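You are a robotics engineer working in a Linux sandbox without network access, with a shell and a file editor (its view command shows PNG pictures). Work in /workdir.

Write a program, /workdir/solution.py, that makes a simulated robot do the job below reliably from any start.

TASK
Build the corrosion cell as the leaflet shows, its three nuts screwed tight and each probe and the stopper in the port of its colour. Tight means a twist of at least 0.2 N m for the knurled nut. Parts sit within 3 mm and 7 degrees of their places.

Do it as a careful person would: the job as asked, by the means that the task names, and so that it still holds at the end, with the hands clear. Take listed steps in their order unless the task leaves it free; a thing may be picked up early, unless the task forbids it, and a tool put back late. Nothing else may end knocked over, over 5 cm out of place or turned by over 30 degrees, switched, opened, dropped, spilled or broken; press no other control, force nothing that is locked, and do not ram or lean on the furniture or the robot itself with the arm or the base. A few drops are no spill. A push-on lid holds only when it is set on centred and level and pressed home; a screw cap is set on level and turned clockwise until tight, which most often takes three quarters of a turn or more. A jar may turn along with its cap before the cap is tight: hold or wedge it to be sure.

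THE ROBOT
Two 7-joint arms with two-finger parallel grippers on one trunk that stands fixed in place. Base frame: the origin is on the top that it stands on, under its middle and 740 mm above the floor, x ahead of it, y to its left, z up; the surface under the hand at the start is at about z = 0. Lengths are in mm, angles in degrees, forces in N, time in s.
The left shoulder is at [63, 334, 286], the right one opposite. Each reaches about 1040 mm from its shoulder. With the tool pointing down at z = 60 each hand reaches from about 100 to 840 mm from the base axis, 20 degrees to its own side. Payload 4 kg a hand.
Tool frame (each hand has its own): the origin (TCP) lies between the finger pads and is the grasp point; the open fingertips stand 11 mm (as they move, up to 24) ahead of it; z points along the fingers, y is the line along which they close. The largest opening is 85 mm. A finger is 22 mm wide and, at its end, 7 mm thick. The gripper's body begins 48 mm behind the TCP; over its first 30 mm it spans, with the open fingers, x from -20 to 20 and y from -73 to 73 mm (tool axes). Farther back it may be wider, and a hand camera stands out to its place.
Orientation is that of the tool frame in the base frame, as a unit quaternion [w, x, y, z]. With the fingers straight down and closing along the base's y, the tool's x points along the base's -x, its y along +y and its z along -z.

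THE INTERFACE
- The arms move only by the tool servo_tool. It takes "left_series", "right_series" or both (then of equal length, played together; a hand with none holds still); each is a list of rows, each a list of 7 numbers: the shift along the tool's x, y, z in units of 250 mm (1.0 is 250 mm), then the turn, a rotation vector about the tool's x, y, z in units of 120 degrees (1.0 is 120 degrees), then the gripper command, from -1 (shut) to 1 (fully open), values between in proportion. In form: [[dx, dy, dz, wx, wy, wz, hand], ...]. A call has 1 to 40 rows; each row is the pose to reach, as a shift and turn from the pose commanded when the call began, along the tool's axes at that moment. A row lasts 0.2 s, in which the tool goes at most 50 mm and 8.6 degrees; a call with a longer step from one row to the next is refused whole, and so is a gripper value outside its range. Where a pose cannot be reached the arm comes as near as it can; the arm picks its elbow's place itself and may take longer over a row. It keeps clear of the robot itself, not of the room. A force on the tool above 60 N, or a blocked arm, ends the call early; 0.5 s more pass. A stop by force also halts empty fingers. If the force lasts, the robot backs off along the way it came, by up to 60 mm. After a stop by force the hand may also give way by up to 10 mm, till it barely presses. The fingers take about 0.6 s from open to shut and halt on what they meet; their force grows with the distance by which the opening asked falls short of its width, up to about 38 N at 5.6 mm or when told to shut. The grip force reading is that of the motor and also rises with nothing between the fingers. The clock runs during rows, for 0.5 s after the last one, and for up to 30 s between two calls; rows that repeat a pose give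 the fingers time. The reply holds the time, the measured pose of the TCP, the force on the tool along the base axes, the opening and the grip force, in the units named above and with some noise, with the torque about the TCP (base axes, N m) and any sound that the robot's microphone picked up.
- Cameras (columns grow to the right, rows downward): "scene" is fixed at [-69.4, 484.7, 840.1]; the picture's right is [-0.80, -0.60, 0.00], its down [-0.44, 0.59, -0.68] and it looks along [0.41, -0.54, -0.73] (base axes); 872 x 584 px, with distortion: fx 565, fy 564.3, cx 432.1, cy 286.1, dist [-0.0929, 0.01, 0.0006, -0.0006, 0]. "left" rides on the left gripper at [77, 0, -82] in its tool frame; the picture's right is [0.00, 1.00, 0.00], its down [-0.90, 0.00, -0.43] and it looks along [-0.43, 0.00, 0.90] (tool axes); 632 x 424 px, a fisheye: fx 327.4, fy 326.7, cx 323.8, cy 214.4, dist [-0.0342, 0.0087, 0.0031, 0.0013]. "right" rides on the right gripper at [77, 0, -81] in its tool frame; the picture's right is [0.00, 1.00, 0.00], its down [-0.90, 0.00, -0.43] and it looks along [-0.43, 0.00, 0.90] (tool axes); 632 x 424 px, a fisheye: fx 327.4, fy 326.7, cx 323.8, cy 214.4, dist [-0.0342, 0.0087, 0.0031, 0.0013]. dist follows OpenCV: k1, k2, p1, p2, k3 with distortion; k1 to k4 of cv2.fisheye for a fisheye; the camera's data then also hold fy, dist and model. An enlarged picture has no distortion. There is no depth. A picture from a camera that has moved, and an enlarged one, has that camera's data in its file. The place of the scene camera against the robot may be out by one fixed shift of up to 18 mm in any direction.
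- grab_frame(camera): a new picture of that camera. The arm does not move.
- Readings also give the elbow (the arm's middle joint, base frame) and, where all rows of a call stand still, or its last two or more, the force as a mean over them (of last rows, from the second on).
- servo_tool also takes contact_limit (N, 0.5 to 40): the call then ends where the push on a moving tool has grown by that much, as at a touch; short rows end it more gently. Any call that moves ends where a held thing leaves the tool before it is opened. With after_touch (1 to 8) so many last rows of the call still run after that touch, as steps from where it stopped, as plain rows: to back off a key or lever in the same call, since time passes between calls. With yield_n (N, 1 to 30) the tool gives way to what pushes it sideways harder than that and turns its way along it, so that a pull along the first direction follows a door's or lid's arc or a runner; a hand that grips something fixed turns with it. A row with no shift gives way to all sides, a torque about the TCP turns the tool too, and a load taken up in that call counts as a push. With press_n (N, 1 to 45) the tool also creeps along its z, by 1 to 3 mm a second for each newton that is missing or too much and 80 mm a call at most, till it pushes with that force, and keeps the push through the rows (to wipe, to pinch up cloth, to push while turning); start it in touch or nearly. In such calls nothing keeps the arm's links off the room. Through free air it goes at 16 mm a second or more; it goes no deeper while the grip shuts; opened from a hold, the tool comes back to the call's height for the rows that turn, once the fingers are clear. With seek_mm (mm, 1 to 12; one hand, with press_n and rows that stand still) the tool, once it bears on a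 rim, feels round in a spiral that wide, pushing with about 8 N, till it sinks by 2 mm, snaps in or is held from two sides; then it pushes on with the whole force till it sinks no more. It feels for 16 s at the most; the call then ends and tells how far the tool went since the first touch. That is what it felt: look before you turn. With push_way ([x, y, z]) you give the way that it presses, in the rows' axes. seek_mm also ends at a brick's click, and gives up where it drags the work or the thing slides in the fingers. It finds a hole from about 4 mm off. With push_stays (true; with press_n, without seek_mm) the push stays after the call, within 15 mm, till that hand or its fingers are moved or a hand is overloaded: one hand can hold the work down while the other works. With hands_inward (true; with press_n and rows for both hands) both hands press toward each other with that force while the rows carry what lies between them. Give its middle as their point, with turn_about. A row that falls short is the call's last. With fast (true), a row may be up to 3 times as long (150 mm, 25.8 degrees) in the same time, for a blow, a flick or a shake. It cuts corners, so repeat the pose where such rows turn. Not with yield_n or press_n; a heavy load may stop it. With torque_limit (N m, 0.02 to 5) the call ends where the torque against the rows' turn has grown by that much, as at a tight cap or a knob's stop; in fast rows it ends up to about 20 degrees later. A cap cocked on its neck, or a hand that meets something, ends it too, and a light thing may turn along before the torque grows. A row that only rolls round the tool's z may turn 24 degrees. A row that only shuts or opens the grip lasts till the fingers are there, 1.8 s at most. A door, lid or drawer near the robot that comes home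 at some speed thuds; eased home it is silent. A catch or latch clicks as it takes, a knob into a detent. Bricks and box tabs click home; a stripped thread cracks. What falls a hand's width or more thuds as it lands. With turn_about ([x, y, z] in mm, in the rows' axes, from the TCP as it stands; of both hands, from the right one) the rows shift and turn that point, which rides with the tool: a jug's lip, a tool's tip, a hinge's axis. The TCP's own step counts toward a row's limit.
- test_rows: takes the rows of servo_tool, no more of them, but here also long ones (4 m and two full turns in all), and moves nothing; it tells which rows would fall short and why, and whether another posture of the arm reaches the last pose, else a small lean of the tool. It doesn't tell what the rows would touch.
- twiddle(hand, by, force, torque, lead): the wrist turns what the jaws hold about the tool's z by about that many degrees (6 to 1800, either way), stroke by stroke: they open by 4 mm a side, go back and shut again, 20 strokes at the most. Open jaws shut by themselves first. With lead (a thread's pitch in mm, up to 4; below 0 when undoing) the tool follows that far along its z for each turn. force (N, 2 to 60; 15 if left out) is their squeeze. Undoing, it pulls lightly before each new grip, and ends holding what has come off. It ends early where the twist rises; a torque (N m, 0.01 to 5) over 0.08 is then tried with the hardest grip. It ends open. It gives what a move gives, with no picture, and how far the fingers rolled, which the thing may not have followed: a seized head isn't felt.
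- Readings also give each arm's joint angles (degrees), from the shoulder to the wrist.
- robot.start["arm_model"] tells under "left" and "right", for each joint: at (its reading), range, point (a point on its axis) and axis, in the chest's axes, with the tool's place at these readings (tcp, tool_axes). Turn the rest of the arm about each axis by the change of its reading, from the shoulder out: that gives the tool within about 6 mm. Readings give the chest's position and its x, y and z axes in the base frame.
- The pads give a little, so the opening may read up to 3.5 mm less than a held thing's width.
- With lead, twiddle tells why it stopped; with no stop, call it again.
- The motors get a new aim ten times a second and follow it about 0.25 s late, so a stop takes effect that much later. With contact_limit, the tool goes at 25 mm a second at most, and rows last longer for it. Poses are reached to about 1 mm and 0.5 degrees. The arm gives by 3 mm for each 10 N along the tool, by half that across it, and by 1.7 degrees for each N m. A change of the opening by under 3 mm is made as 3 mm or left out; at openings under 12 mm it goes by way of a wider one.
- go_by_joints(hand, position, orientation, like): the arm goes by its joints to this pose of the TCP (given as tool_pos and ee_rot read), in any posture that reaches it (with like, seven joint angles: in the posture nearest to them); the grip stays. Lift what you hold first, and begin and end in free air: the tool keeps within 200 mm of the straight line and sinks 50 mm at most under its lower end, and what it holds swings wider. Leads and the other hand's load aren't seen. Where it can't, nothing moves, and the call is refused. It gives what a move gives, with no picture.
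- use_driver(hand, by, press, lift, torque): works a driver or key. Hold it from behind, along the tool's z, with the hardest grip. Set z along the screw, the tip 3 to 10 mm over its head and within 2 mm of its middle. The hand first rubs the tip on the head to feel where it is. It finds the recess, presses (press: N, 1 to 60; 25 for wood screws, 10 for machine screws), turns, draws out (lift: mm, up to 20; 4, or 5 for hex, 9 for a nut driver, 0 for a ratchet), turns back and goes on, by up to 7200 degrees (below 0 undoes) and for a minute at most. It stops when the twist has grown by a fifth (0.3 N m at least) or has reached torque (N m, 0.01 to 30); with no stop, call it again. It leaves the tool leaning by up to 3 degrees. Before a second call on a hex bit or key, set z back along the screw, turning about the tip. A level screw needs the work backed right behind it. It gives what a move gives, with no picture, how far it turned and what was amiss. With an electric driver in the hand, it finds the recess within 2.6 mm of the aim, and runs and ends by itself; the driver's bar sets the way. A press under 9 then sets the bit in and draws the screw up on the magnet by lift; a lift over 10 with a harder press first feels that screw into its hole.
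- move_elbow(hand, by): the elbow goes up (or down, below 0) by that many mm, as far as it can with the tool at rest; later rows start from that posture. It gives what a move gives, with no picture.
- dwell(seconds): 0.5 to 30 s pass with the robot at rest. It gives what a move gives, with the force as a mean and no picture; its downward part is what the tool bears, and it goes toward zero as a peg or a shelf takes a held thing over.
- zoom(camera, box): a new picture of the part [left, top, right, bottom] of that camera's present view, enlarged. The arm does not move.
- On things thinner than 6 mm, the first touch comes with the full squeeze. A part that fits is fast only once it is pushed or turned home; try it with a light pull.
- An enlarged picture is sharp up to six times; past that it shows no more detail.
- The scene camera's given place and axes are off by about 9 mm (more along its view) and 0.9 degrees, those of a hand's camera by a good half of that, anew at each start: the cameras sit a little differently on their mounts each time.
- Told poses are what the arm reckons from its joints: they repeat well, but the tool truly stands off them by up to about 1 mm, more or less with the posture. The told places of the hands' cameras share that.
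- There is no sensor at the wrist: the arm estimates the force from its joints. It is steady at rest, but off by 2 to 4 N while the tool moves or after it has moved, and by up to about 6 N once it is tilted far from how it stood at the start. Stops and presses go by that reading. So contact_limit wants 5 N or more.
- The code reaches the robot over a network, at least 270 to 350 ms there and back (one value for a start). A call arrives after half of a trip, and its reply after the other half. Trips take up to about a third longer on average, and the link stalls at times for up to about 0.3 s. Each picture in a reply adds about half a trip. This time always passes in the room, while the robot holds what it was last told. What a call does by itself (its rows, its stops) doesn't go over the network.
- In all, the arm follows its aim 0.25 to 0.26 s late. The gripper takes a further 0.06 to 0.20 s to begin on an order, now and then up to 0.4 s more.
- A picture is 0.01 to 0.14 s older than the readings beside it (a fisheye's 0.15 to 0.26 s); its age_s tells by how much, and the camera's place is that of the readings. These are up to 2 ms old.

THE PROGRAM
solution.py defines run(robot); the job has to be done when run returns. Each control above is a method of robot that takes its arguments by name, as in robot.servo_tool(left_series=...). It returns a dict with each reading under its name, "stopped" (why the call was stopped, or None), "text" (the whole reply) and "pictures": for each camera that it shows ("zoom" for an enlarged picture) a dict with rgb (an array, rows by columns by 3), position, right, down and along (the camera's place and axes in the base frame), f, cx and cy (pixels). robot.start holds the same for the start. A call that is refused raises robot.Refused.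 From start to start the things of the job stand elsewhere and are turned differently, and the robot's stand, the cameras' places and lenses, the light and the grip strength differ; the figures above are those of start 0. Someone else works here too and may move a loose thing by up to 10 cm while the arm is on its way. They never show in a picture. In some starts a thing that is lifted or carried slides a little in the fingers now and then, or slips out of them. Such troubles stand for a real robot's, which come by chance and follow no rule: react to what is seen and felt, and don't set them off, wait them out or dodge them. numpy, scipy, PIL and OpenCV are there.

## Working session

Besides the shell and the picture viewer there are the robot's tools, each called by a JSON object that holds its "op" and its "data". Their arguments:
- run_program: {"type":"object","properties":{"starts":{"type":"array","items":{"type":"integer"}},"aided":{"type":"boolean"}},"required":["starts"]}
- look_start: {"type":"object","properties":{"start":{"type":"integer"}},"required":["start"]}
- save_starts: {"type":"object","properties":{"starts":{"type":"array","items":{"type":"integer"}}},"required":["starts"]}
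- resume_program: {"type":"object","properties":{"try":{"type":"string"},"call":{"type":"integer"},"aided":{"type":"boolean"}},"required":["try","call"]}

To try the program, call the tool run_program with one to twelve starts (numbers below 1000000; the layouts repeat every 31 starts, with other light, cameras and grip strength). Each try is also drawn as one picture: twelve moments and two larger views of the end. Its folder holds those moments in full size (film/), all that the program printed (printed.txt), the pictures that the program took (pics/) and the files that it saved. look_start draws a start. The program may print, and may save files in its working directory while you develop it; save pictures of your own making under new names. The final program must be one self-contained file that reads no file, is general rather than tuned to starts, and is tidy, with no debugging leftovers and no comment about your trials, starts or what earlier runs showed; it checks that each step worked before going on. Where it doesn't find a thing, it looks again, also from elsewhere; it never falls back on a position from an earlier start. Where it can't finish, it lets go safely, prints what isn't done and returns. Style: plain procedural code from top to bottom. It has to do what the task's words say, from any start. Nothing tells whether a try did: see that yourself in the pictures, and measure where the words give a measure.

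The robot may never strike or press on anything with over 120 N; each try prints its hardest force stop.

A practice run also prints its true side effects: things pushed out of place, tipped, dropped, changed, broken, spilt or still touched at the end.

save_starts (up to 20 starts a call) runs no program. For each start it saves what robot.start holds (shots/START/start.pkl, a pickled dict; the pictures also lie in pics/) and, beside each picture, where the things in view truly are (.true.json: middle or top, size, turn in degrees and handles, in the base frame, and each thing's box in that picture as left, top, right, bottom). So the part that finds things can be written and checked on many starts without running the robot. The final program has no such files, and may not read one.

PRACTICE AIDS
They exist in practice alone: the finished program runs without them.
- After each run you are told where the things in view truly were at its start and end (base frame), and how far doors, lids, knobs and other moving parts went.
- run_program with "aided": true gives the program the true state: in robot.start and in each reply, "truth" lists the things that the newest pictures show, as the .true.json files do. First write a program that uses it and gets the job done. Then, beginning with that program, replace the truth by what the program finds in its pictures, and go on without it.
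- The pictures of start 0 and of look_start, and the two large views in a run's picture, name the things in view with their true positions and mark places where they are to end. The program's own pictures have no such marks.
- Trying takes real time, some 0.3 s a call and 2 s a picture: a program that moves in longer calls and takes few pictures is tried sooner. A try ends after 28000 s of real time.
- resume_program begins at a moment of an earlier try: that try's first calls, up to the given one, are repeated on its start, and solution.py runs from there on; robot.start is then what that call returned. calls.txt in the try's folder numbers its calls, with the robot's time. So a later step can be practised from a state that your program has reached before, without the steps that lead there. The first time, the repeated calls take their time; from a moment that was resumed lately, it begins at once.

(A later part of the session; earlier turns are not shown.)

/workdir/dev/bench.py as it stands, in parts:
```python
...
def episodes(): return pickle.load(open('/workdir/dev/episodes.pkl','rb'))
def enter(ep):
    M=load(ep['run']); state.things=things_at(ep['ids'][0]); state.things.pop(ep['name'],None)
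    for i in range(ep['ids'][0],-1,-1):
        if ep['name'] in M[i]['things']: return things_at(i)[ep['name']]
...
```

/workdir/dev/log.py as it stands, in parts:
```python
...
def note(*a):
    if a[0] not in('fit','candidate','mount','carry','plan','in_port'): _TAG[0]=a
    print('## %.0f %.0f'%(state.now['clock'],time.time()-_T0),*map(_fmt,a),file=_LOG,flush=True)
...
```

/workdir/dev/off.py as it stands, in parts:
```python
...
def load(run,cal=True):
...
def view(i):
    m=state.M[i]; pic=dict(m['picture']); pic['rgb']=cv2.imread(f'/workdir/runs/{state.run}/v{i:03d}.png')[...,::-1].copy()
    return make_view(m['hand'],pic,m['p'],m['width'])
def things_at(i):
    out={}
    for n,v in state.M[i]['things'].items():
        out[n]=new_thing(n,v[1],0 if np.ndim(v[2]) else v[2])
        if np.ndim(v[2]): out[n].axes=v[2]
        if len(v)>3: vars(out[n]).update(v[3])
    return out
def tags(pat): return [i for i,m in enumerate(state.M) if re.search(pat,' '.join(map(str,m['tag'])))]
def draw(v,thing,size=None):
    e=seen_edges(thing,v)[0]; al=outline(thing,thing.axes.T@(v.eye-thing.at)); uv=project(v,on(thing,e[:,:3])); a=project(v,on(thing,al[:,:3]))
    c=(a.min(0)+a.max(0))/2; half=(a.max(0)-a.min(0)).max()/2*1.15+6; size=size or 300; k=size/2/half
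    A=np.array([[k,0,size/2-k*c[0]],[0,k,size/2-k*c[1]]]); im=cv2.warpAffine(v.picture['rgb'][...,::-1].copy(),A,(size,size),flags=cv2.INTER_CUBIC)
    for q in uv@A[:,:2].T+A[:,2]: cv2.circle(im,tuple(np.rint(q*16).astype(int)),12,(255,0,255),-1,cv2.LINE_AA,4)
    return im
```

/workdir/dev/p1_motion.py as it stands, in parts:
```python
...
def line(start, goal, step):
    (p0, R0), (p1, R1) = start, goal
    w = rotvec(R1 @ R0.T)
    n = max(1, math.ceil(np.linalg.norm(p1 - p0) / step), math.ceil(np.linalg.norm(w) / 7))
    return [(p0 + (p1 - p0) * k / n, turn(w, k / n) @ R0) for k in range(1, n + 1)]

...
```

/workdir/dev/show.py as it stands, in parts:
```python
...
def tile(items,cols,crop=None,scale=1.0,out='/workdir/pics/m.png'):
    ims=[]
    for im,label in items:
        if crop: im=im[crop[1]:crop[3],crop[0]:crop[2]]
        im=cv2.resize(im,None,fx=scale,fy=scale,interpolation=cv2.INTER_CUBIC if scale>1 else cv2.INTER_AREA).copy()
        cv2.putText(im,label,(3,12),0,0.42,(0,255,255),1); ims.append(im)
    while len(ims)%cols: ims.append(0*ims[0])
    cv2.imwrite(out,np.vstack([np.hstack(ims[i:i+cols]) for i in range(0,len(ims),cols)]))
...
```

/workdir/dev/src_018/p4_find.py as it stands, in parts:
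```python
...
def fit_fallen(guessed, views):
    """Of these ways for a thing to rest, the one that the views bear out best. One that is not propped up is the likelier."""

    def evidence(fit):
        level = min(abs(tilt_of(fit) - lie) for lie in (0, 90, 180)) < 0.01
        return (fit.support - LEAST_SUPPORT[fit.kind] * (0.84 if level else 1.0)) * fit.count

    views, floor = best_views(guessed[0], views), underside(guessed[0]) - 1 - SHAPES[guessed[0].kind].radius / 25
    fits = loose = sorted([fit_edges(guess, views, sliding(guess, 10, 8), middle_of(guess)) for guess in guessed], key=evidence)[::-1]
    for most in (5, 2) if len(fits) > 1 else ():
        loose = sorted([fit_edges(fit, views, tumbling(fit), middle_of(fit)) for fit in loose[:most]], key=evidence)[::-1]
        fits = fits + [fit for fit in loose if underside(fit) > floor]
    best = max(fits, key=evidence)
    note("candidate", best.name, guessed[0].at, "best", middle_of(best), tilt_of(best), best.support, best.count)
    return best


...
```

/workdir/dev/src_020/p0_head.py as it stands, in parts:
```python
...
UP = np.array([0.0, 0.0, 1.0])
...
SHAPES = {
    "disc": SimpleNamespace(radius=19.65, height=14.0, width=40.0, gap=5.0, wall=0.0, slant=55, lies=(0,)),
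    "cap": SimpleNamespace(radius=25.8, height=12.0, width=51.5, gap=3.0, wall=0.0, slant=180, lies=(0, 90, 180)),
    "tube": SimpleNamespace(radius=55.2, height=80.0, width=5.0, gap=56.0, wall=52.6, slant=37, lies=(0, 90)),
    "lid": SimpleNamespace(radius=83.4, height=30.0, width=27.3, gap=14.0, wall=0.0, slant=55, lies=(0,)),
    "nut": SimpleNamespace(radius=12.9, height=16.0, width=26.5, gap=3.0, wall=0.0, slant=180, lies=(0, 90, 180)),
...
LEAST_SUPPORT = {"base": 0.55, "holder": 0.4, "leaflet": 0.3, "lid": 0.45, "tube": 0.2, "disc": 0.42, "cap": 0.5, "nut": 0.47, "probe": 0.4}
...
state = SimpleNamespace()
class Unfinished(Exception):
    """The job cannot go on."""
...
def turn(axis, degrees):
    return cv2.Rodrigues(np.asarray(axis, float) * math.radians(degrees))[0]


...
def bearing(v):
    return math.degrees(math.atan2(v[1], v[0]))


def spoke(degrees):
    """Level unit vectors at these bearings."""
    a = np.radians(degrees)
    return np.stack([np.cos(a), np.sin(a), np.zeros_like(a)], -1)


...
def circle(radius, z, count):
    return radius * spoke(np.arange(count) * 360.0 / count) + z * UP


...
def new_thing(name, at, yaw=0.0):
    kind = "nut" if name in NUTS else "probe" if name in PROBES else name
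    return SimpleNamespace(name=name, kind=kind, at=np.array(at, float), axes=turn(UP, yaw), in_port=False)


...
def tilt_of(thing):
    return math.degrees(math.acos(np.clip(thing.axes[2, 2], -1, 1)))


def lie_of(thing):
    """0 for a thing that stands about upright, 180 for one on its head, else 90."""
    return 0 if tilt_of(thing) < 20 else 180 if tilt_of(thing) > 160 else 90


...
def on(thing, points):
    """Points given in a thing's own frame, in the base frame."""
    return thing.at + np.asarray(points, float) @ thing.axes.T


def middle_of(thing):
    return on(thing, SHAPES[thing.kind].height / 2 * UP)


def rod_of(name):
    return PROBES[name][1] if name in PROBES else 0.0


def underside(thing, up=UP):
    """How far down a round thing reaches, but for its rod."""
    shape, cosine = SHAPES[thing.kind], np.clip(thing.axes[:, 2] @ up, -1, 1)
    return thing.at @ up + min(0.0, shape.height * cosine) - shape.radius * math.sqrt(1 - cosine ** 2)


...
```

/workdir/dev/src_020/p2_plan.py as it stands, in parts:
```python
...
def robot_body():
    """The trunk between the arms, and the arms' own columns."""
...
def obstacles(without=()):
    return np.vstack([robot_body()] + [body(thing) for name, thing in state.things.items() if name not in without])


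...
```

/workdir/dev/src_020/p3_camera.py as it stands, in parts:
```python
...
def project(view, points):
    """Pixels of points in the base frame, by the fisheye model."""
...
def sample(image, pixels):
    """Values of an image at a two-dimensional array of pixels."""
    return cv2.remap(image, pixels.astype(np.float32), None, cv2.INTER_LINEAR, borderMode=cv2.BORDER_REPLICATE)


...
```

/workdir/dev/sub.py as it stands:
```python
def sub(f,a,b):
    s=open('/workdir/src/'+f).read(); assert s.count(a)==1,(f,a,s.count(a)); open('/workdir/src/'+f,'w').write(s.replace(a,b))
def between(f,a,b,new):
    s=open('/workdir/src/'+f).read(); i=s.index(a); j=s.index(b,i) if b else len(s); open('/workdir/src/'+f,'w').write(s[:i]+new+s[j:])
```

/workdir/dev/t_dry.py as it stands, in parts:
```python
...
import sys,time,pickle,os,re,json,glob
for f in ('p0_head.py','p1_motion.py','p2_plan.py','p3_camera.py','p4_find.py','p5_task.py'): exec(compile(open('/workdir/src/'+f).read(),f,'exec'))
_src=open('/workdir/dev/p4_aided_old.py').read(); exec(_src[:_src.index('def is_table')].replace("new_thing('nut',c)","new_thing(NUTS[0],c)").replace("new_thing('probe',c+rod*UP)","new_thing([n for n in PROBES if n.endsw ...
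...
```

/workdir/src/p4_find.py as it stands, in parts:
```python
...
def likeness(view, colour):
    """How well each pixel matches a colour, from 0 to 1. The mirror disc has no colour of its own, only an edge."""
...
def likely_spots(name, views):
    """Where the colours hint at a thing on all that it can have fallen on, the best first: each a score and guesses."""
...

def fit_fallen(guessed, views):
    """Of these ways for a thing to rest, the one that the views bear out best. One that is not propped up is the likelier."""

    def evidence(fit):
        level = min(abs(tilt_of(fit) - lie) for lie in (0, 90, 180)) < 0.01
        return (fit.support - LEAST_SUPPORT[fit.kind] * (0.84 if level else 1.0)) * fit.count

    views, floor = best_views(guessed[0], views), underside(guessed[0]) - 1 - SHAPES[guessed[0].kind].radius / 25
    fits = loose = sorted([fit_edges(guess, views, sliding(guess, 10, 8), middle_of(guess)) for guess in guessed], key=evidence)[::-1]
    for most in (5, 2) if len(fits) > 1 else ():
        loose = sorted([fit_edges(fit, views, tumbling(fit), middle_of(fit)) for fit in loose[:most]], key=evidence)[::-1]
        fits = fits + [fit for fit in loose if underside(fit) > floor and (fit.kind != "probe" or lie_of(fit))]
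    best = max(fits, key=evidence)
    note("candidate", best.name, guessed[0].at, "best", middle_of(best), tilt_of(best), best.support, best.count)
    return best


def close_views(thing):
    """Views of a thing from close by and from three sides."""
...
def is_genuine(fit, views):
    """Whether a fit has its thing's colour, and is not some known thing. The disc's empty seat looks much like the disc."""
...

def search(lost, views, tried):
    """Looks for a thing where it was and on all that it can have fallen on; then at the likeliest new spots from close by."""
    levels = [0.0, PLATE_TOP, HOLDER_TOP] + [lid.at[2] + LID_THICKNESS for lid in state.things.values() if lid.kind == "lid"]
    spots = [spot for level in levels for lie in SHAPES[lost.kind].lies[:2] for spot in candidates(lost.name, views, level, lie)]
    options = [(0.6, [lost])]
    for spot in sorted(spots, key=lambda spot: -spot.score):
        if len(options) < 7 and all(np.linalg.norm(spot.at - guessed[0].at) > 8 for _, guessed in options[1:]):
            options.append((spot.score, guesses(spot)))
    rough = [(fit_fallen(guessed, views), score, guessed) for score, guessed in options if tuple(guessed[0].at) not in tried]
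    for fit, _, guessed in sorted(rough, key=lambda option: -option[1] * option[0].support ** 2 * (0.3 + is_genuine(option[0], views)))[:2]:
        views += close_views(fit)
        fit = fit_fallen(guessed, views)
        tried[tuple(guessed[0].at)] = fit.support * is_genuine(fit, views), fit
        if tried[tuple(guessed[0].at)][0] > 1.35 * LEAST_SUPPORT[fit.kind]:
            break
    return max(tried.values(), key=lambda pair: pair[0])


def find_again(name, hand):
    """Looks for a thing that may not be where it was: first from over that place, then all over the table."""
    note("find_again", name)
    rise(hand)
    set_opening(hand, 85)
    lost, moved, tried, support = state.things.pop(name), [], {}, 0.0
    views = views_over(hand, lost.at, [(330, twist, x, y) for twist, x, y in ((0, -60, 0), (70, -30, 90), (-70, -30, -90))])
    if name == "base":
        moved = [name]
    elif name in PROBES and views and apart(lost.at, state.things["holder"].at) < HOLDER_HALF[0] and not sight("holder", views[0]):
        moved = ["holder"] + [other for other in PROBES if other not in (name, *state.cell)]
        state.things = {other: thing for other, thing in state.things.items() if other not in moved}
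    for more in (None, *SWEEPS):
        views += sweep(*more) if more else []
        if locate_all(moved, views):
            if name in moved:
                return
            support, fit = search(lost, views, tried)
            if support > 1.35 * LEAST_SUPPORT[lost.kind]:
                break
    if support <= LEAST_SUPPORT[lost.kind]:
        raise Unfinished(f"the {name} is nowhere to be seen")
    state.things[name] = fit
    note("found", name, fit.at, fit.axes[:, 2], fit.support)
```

```bash
cd /workdir/dev; export OMP_NUM_THREADS=1 OPENBLAS_NUM_THREADS=1; (timeout 570 python3 t_search.py 0 'nut|cap|disc' small > /tmp/s0.txt 2>&1 &); timeout 570 python3 t_search.py 1 'nut|cap|disc' small > /tmp/s1.txt 2>&1; sleep 5; sort -n /tmp/s0.txt /tmp/s1.txt | cut -c1-135
```

```text
0 0140 disc 5s *0.60/0.71/241/0.6 *0.64/0.71/241/0.6 0.46/0.25/186/0.1 0.43/0.89/121/0.9 0.41/0.31/277/0.1 0.39/0.35/186/0.2 0.34/0.41/
1 0140 cap 7s 0.60/0.03/417/0.0 0.68/0.39/366/0.8 *0.67/0.95/461/1.0
3 0141 cap 6s 0.60/0.12/453/0.2 0.50/0.25/366/0.2 *0.49/0.93/416/1.0
6 0141 first nut 6s *0.60/0.92/228/1.0 *0.82/0.91/227/1.0 0.59/0.44/276/0.7
7 0141 third nut 8s 0.60/0.05/234/0.0 *0.83/0.86/233/1.0 0.62/0.53/151/0.5 0.48/0.76/137/0.0 0.37/0.55/49/0.0
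8 01414 cap 5s 0.60/0.12/264/0.2 0.63/0.37/313/0.5 *0.61/0.92/270/1.0
9 01414 first nut 14s 0.60/0.16/227/0.0 *0.79/0.91/225/1.0 0.56/0.65/235/0.0 0.49/0.70/131/0.0 0.42/0.84/235/0.0 0.35/0.93/87/0.0 0.33/
10 0143 disc 4s *0.60/0.66/253/0.6 *0.59/0.66/253/0.6 0.55/0.73/93/1.0 0.44/0.48/169/0.1 0.42/0.41/93/0.3 0.39/0.42/158/0.2 0.36/0.51/7
12 0143 third nut 7s 0.60/0.17/210/0.2 *0.77/0.97/227/1.0 0.56/0.57/78/1.0 0.24/0.75/72/0.0
13 0146 disc 5s 0.60/0.09/185/0.1 *0.80/0.79/276/0.6 0.68/0.82/234/0.9 0.48/0.49/189/0.5 0.45/0.35/188/0.3 0.42/0.34/188/0.2 0.32/0.23/
17 0147 second nut 12s 0.60/0.02/225/0.0 *0.66/0.89/230/1.0 0.48/0.76/157/0.0 0.46/0.43/184/0.9 0.43/0.43/184/0.9 0.42/0.80/112/0.0 0.3
18 0147 second nut 13s *0.60/0.85/207/1.0 *0.78/0.84/207/1.0 0.53/0.56/277/0.7 0.52/0.89/226/0.0 0.51/0.55/277/0.7 0.46/0.86/211/0.0 0.
19 0147 second nut 10s *0.60/0.67/222/1.0 *0.66/0.82/223/1.0 0.40/0.47/225/1.0 0.30/0.55/72/0.0 0.28/0.61/50/0.0
21 01516 disc 5s 0.60/0.02/240/0.0 0.74/0.96/159/1.0 *0.61/0.76/278/0.6 0.46/0.29/278/0.7 0.42/0.49/94/0.2 0.37/0.35/92/0.5 0.34/0.70/4
22 01518 first nut 10s 0.60/0.08/227/0.0 *0.76/0.94/230/1.0 0.54/0.45/276/0.9 0.49/0.50/223/0.7 0.35/0.57/153/0.0
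23 01631 cap 7s 0.60/0.02/463/0.0 0.61/0.25/325/0.3 *0.54/0.98/428/1.0
25 01631 first nut 8s 0.60/0.68/33/0.0 *0.63/0.91/232/1.0 0.35/0.64/161/0.4 0.18/0.62/139/0.5
33 01634 cap 7s 0.60/0.03/455/0.0 0.42/0.30/400/0.3 *0.31/0.98/408/1.0
35 01639 cap 5s 0.60/0.00/0/0.0 0.48/0.38/124/0.5 *0.39/0.94/214/1.0
48 01640 cap 7s 0.60/0.10/410/0.0 0.42/0.24/290/0.4 *0.40/0.98/417/1.0
50 01733 disc 5s 0.60/0.12/251/0.4 *0.71/0.72/242/0.4 0.63/0.77/264/1.0 0.51/0.31/188/0.2 0.50/0.40/192/0.6 0.43/0.22/187/0.2 0.34/0.39
51 01733 cap 7s 0.60/0.02/467/0.0 *0.55/0.42/647/0.8 *0.48/0.97/645/1.0
54 01733 first nut 7s 0.60/0.07/215/0.0 *0.87/0.90/232/1.0 0.49/0.42/240/0.7
55 01733 first nut 10s 0.60/0.12/156/0.0 0.62/0.59/109/0.7 *0.59/0.83/229/0.7 0.57/0.54/155/0.6 0.38/0.91/96/0.0 0.27/0.94/157/0.0
56 01733 first nut 11s *0.60/0.75/262/1.0 *0.70/0.76/273/1.0 0.57/0.71/118/1.0 0.56/0.70/167/1.0 0.34/0.87/109/0.0 0.30/0.95/229/0.0
57 01733 second nut 9s 0.60/0.05/158/0.0 *0.71/0.85/208/1.0 0.33/0.91/183/0.0 0.27/0.76/48/0.0 0.19/0.90/188/0.0 0.18/0.85/34/0.0
58 01737 disc 6s 0.60/0.15/268/0.2 *0.62/0.75/274/0.5 0.61/0.94/231/0.9 0.49/0.39/186/0.3 0.44/0.35/277/0.6 0.43/0.29/187/0.2 0.39/0.60
59 01737 cap 7s 0.60/0.02/459/0.0 0.44/0.31/436/0.5 *0.42/0.98/432/1.0
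62 01737 first nut 10s 0.60/0.11/157/0.0 *0.83/0.92/209/1.0 0.49/0.47/276/0.9 0.48/0.46/276/0.8 0.30/0.57/101/0.0
63 01737 second nut 10s 0.60/0.04/157/0.0 *0.78/0.63/271/1.0 0.44/0.40/231/1.0 0.33/0.69/144/0.0 0.31/0.68/115/0.0 0.29/0.84/88/0.0
66 01738 disc 6s 0.60/0.10/128/0.4 0.69/0.81/278/0.9 *0.59/0.60/268/0.8 0.40/0.39/188/0.5 0.40/0.28/252/0.8 0.39/0.33/122/0.8 0.38/0.35
67 01738 cap 7s 0.60/0.13/204/0.0 0.64/0.22/366/0.3 *0.54/0.94/425/1.0
70 01741 disc 5s 0.60/0.03/280/0.1 0.84/0.81/266/0.9 0.37/0.44/160/0.8 *0.35/0.88/277/1.0 0.34/0.35/246/0.8 0.33/0.70/17/0.0 0.32/0.36/
71 01741 cap 6s 0.60/0.07/315/0.0 *0.52/0.68/639/1.0 *0.51/0.98/426/1.0
73 01744 disc 5s 0.60/0.01/216/0.0 0.81/0.87/192/1.0 0.62/0.68/261/0.9 0.50/0.36/186/0.1 0.47/0.31/192/0.9 0.37/0.45/79/1.0 0.31/0.22/1
74 01744 cap 6s 0.60/0.01/461/0.0 *0.61/0.97/436/1.0 *0.60/0.95/410/1.0
77 01744 first nut 8s 0.60/0.14/231/0.0 *0.71/0.95/209/1.0 0.52/0.45/169/0.7 0.46/0.50/137/0.7
78 01744 second nut 9s 0.60/0.08/233/0.0 *0.73/0.92/230/1.0 *0.69/0.92/229/1.0 0.49/0.39/213/0.7 0.46/0.37/178/0.9
82 01747 disc 5s 0.60/0.05/221/0.0 *0.74/0.84/273/0.8 0.71/0.82/275/0.8 0.47/0.41/186/0.3 0.44/0.30/187/0.1 0.38/0.29/182/0.9 0.34/0.27
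83 01747 cap 6s 0.60/0.02/458/0.0 *0.59/0.58/616/1.0 *0.58/0.92/458/1.0
84 01747 cap 5s 0.60/0.05/265/0.0 *0.57/0.96/307/1.0 *0.57/0.96/305/1.0
87 01747 first nut 6s 0.60/0.00/0/0.0 *0.73/0.93/230/1.0 0.58/0.55/234/1.0
90 01867 cap 6s 0.60/0.03/343/0.0 0.56/0.32/326/0.6 *0.52/0.94/444/1.0
91 01870 disc 3s *0.60/0.94/87/1.0 *0.66/0.94/88/1.0 0.48/0.50/88/0.3 0.38/0.37/94/0.2 0.38/0.49/93/0.2 0.37/0.69/44/0.0 0.37/0.33/95/0
97 01875 disc 4s *0.60/0.62/232/0.6 0.58/0.96/181/1.0 *0.46/0.63/235/0.6 0.45/0.42/94/0.2 0.41/0.33/150/0.2 0.41/0.29/188/0.1 0.37/0.44
98 01875 second nut 7s *0.60/0.82/224/1.0 0.65/0.52/226/0.6 *0.55/0.82/211/1.0 0.39/0.93/229/0.0
99 01875 third nut 11s 0.60/0.16/224/0.0 *0.71/0.92/226/1.0 0.53/0.49/142/1.0 0.31/0.74/197/1.0 0.28/0.67/56/0.0 0.27/0.48/160/0.0
100 01878 disc 5s *0.60/0.65/241/0.8 0.57/0.94/153/0.9 *0.44/0.61/250/0.8 0.41/0.50/94/0.2 0.38/0.46/94/0.5 0.36/0.48/94/0.3 0.32/0.40/
101 01878 disc 5s 0.60/0.09/188/0.3 *0.80/0.82/269/0.5 0.46/0.69/265/1.0 0.31/0.36/158/0.9 0.30/0.27/93/0.8 0.28/0.33/219/0.9 0.27/0.31
102 01878 cap 7s 0.60/0.59/417/1.0 *0.62/0.98/437/1.0 0.62/0.21/273/0.5
105 01879 cap 6s 0.60/0.07/348/0.0 *0.57/0.96/463/1.0 *0.54/0.96/463/1.0
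106 01880 disc 5s 0.60/0.07/280/0.6 *0.83/0.91/246/0.6 0.64/0.72/253/0.9 0.47/0.51/281/0.3 0.39/0.90/26/0.0 0.36/0.89/17/0.0 0.35/0.29/
107 01880 disc 5s 0.60/0.21/182/0.9 *0.91/0.97/253/0.5 0.61/0.73/221/1.0 0.38/0.30/130/0.9 0.38/0.87/29/0.0 0.34/0.86/27/0.0 0.34/0.22/
113 01994 cap 6s 0.60/0.02/417/0.0 0.59/0.26/365/0.8 *0.57/0.94/459/1.0
114 01994 second nut 8s *0.60/0.47/138/0.5 *0.78/0.74/182/1.0 0.44/0.41/156/1.0 0.42/0.41/173/0.7 0.38/0.88/143/0.0 0.37/0.76/58/0.0
115 01994 second nut 9s 0.60/0.23/271/0.2 *0.71/0.77/272/1.0 0.51/0.78/133/0.0 0.48/0.46/181/0.6 0.26/0.54/107/0.0
117 01994 second nut 4s 0.60/0.02/162/0.0 *0.77/0.90/155/1.0 0.59/0.70/71/0.6
118 01996 disc 4s *0.60/0.58/241/0.6 0.57/0.63/253/0.7 0.51/0.81/94/1.0 0.45/0.47/154/0.1 0.45/0.38/93/0.4 0.44/0.52/66/0.9 0.38/0.26/2
119 01996 second nut 13s 0.60/0.07/227/0.0 *0.74/0.95/232/1.0 0.49/0.49/212/0.7 0.41/0.91/230/0.0 0.41/0.94/226/0.0 0.37/0.50/247/0.7 0
120 01996 first nut 8s 0.60/0.15/156/0.0 *0.77/0.89/154/1.0 0.48/0.58/79/1.0 0.47/0.53/79/0.9 0.42/0.55/113/0.0 0.29/0.76/93/0.5 0.27/0
122 01999 first nut 9s 0.60/0.02/138/0.0 *0.69/0.91/154/1.0 0.49/0.70/57/0.0 0.34/0.82/150/0.0 0.31/0.51/106/0.0 0.30/0.79/122/0.0 0.30
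123 01999 first nut 14s 0.60/0.57/266/0.7 *0.79/0.72/243/1.0 0.52/0.78/157/0.0 0.45/0.53/209/0.9 0.43/0.47/212/0.6 0.37/0.97/69/0.0 0.2
131 020124 first nut 7s 0.60/0.06/78/0.0 *0.78/0.89/214/1.0 0.36/0.96/79/0.0 0.18/0.89/182/0.0
145 020129 first nut 14s 0.60/0.02/156/0.0 *0.66/0.73/290/1.0 0.48/0.55/91/0.0 0.44/0.88/56/0.0 0.35/0.44/183/0.8 0.28/0.63/235/0.8 0.2
146 020129 first nut 11s *0.60/0.89/181/1.0 *0.66/0.89/181/1.0 0.47/0.55/76/0.0 0.46/0.70/63/0.0 0.33/0.96/150/0.0 0.28/0.54/69/0.1 0.2
154 020132 first nut 16s 0.60/0.12/99/0.0 *0.75/0.89/231/1.0 0.55/0.43/226/1.0 0.45/0.77/35/0.0 0.25/0.40/278/0.6 0.24/0.82/216/0.0 0.2
168 020137 first nut 7s 0.60/0.04/232/0.0 *0.85/0.68/275/1.0 0.44/0.51/107/1.0 0.43/0.40/153/0.0
169 020137 first nut 7s 0.60/0.13/271/0.0 *0.67/0.71/271/1.0 0.57/0.44/153/0.7 0.29/0.90/188/0.0
176 020140 first nut 13s 0.60/0.03/234/0.0 *0.52/0.81/134/1.0 0.48/0.60/166/0.8 0.34/0.65/120/0.8 0.30/0.59/125/0.4 0.26/0.92/235/0.0 *
```

```bash
cd /workdir/dev; cat > t_rank.py <<'EOF'
from bench import *
E=episodes(); R={}
for f in glob.glob('/tmp/rough_*.pkl'): R.update(pickle.load(open(f,'rb')))
def sh(r): return 1.0 if r['fit'].kind=='disc' else np.mean(r['sh'] or [0])
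F={'old':lambda r:r['score']*r['fit'].support**2*(0.3+r['gen']),
   'a':lambda r:r['score']*r['fit'].support**2*sh(r)*(0.2+r['gen']),
   'b':lambda r:r['score']*r['fit'].support**2*sh(r)*(0.2+r['gen'])*r['fit'].count**0.5,
   'c':lambda r:r['score']*r['fit'].support*sh(r)*(0.2+r['gen'])*r['fit'].count**0.5,
   'd':lambda r:r['fit'].support**2*sh(r)*(0.2+r['gen'])*r['fit'].count**0.5,
   'e':lambda r:r['score']*r['fit'].support**2*sh(r)*(0.2+r['gen'])*r['fit'].count,}
for n,f in F.items():
    bad=[]
    for k,rows in sorted(R.items()):
        o=sorted(rows,key=lambda r:-f(r)); rk=[i for i,r in enumerate(o) if r['right']]
        if not rk or rk[0]>0: bad.append('%d%s:%s'%(k,E[k]['name'].split()[-1][:3],rk[0] if rk else '-'))
    print(n,len(R),len(bad),' '.join(bad))
for k in map(int,sys.argv[1:]):
    print(k,E[k]['run'],E[k]['true']['centre'],E[k]['true']['tilt'])
    for r in sorted(R[k],key=lambda r:-F['b'](r))[:5]: print('   ',r['right'],middle_of(r['fit']).round(),round(tilt_of(r['fit'])),'%.2f %.2f %d'%(r['score'],r['fit'].support,r['fit'].count),np.round(r['sh'],1),r['gen'])
EOF
python3 t_rank.py 73 70 138 159 127
```

```text
old 121 11 10dis:1 50dis:1 66dis:1 70dis:1 73dis:- 118dis:2 130pro:1 138sto:7 150ele:1 159sto:- 176nut:2
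a 121 11 10dis:1 50dis:1 66dis:1 70dis:1 73dis:- 118dis:2 130pro:1 138sto:7 150ele:1 159sto:- 176nut:2
b 121 11 50dis:1 66dis:1 70dis:1 73dis:- 92tub:1 94tub:1 118dis:2 130pro:1 138sto:7 159sto:- 176nut:2
c 121 10 66dis:1 70dis:1 73dis:- 92tub:1 94tub:1 118dis:1 130pro:2 138sto:7 159sto:- 176nut:2
d 121 9 50dis:1 66dis:1 73dis:- 94tub:1 118dis:2 130pro:2 138sto:7 159sto:- 176nut:2
e 121 11 50dis:1 66dis:1 70dis:1 73dis:- 92tub:1 94tub:1 118dis:1 130pro:2 138sto:7 159sto:- 176nut:2
73 017_start44 [298.0, 108.0, 14.0] 24
    False [292. 107.  20.] 15 0.62 0.68 261 [1.  0.8 1. ] True
    False [376.  12.  17.] 0 0.81 0.87 192 [1. 1. 1.] False
    False [484. 363.  17.] 0 0.50 0.36 186 [0.2 0.1] True
    False [ 405. -230.  111.] 12 0.30 0.65 36 [] True
    False [427. -43.  17.] 0 0.47 0.31 192 [0.9 0.9 0.8] True
70 017_start41 [315.0, -144.0, 15.0] 155
    False [279. -41.  22.] 11 0.84 0.81 266 [0.9 1.  0.7] True
    True [ 314. -144.   14.] 24 0.35 0.88 277 [1. 1. 1.] True
    False [ 208. -433.   10.] 10 0.33 0.70 17 [] True
    False [ 247. -334.  107.] 0 0.32 0.36 186 [0.9 0.7 0.8] True
    False [207. 172.  10.] 13 0.32 0.30 186 [0.7 0. ] True
138 020_start126 [254.0, -70.0, 21.0] 0
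    False [276. 119.  22.] 90 0.57 0.62 54 [1.] True
    False [745. 286.   8.] 90 0.49 0.49 83 [1.] True
    False [714. 271.   8.] 90 0.41 0.48 68 [1.] True
    False [276. 102.  22.] 90 0.46 0.46 128 [0.7] True
    False [276. -24.  22.] 90 0.44 0.34 127 [1. 1. 1.] True
159 020_start134 [229.0, -132.0, 21.0] 0
    False [ 233. -127.    8.] 90 0.74 0.47 126 [1. 1. 1.] True
    False [ 243. -127.    8.] 90 0.55 0.38 123 [1. 1. 1.] True
    False [201. -76.  22.] 90 0.53 0.36 149 [1. 1. 1.] True
    False [ 502. -216.   29.] 0 0.48 0.42 52 [0.6] True
    False [ 505. -105.   29.] 0 0.48 0.33 104 [0.6 0.6] True
127 020_start124 [351.0, -295.0, 121.0] 0
    True [ 350. -296.  129.] 0 0.55 0.72 149 [1. 1. 1.] True
    False [ 344. -295.  108.] 90 0.63 0.43 203 [1. 1. 1.] True
    False [ 351. -295.  113.] 0 0.59 0.43 151 [1. 1. 1.] True
    False [ 386. -181.   22.] 90 0.33 0.49 194 [1. 1. 1.] True
    False [ 351. -191.   43.] 0 0.39 0.45 154 [0.7 0.8 1. ] True
```

```bash
cd /workdir/dev; cat > /tmp/v1.py <<'EOF'
import sys; sys.path.insert(0,'/workdir/dev')
from bench import *
E=episodes(); items=[]
for k in (70,73,118,97,100,66):
    ep=E[k]; enter(ep); b=state.things['base']; d=new_thing('disc',on(b,14*UP))
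    ids=ep['ids'][:1]+[i for i in tags('after disc') if i>ep['ids'][0]][-1:]
    for i in ids:
        v=view(i); pts=on(d,np.vstack([circle(r,14,12) for r in (4,9,14)])); s=(sample(likeness(v,'brass'),project(v,pts)[None])>0.1).mean()
        items.append((draw(v,d,200),'%d %s %.2f'%(k,state.M[i]['tag'][0],s)))
tile(items,6)
EOF
python3 /tmp/v1.py
```

```text
(no output)
```

View /workdir/pics/m.png

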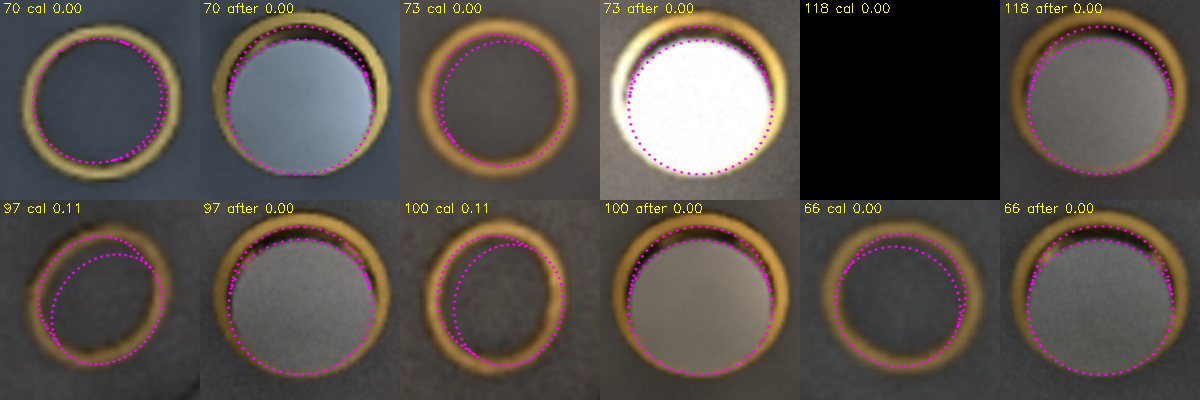

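```bash
cd /workdir && cat > /tmp/e3.py <<'EOF'
import sys; sys.path.insert(0,'/workdir/dev')
from sub import *
sub('p4_find.py','''if underside(fit) > floor and (fit.kind != "probe" or lie_of(fit))]''','''if underside(fit) > floor]''')
sub('p4_find.py','''def fit_fallen(guessed, views):
    """Of these ways for a thing to rest, the one that the views bear out best. One that is not propped up is the likelier."""

    def evidence(fit):
        level = min(abs(tilt_of(fit) - lie) for lie in (0, 90, 180)) < 0.01
        return (fit.support - LEAST_SUPPORT[fit.kind] * (0.84 if level else 1.0)) * fit.count

''','''def evidence(fit):
    """How much speaks for a fit. One that is not propped up is the likelier."""
    level = min(abs(tilt_of(fit) - lie) for lie in (0, 90, 180)) < 0.01
    return (fit.support - LEAST_SUPPORT[fit.kind] * (0.84 if level else 1.0)) * fit.count


def fit_fallen(guessed, views):
    """Of these ways for a thing to rest, the one that the views bear out best."""
''')
between('p4_find.py','def search(lost, views, tried):','def find_again','''def is_new(guessed, earlier):
    return all(len(guessed) != len(other) or np.linalg.norm(guessed[0].at - other[0].at) > 8 for other in earlier)


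def search(lost, views, tried):
    """Looks for a thing where it was and wherever it can have fallen, then at the likeliest new spots from close by."""
    options, fits = [], []
    for score, guessed in [(0.6, [lost])] + likely_spots(lost.name, views):
        if len(options) < 9 and is_new(guessed, tried + [other for _, _, other in options]):
            fit = fit_fallen(guessed, views)
            options.append((score * fit.support ** 2 * math.sqrt(fit.count) * (0.2 + is_genuine(fit, views)), fit, guessed))
    for _, rough, guessed in sorted(options, key=lambda option: -option[0])[:3]:
        views += close_views(rough)
        tried.append(guessed)
        fit = fit_fallen(guessed, views)
        if fit.support > LEAST_SUPPORT[fit.kind] and is_genuine(fit, views):
            fits.append(fit)
            if fit.support > 1.6 * LEAST_SUPPORT[fit.kind]:
                break
    return fits


''')
sub('p4_find.py','lost, moved, tried, support = state.things.pop(name), [], {}, 0.0','lost, moved, tried, fits = state.things.pop(name), [], [], []')
between('p4_find.py','            support, fit = search(lost, views, tried)',None,'''            fits += search(lost, views, tried)
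            if any(fit.support > 1.35 * LEAST_SUPPORT[fit.kind] for fit in fits):
                break
    if not fits:
        raise Unfinished(f"the {name} is nowhere to be seen")
    state.things[name] = max(fits, key=evidence)
    note("found", name, state.things[name].at, state.things[name].axes[:, 2], state.things[name].support)
''')
EOF
python3 /tmp/e3.py; cat > dev/tight.py <<'EOF'
# the logged cases in which no grip reached a fallen thing
from bench import *
def cases():
    out=[]
    for d in sorted(glob.glob('/workdir/runs/0[12][0-9]_start*')):
        run=d.split('/')[-1]
        if run<'016' or not os.path.exists(d+'/log.txt'): continue
        last=None; vi=0
        for l in open(d+'/log.txt'):
            if l.startswith('   view'): vi=int(l.split()[1])
            m=re.match(r'## \S+ \S+ found (.*?) (\[.*?\]) (\[.*?\])',l)
            if m: last=(m[1],eval(m[2]),eval(m[3]),vi)
            if 'no grip reaches' in l and last: out.append((run,*last)); last=None
    return out
def stage(c):
    run,name,at,axis,vi=c; load(run); state.things=things_at(vi); t=new_thing(name,at); axis=np.array(axis)/np.linalg.norm(axis)
    b=bearing(axis); t.axes=turn(spoke(b+90),math.degrees(math.acos(axis[2])))@turn(UP,b); state.things[name]=t
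    feet=[rows[rows[:,2]<25] for rows in [robot_body(),*map(body,things_at(20).values() if len(state.M[20]['things'])>10 else state.things.values())]]
    state.table=ConvexHull(np.vstack(feet)[:,:2]).equations; return t
def plot(t,extra=()):
    im=np.full((300,300,3),255,np.uint8); c=middle_of(t); P=lambda p:(int(150-(p[1]-c[1])*0.7),int(150-(p[0]-c[0])*0.7))
    rows=obstacles([t.name])
    for r in rows[np.argsort(rows[:,2])]:
        if r[2]-r[3]<220: g=int(np.clip(200-r[2]*1.3,0,200)); cv2.circle(im,P(r),max(1,int(r[3]*.7)),(g,g,g),-1 if r[3]<10 else 1)
    cv2.line(im,P(on(t,-rod_of(t.name)*UP)),P(t.at),(0,0,255),4); cv2.line(im,P(t.at),P(on(t,SHAPES[t.kind].height*UP)),(0,0,255),int(1.4*SHAPES[t.kind].radius))
    for a,b in extra: cv2.arrowedLine(im,P(a),P(b),(255,0,0),2)
    return im
if __name__=='__main__':
    C=cases(); tile([(plot(stage(c)),'%d %s %s'%(k,c[0][9:],c[1][:9])) for k,c in enumerate(C)],5); print(len(C))
EOF
cd dev; python3 tight.py
```

```text
21
```

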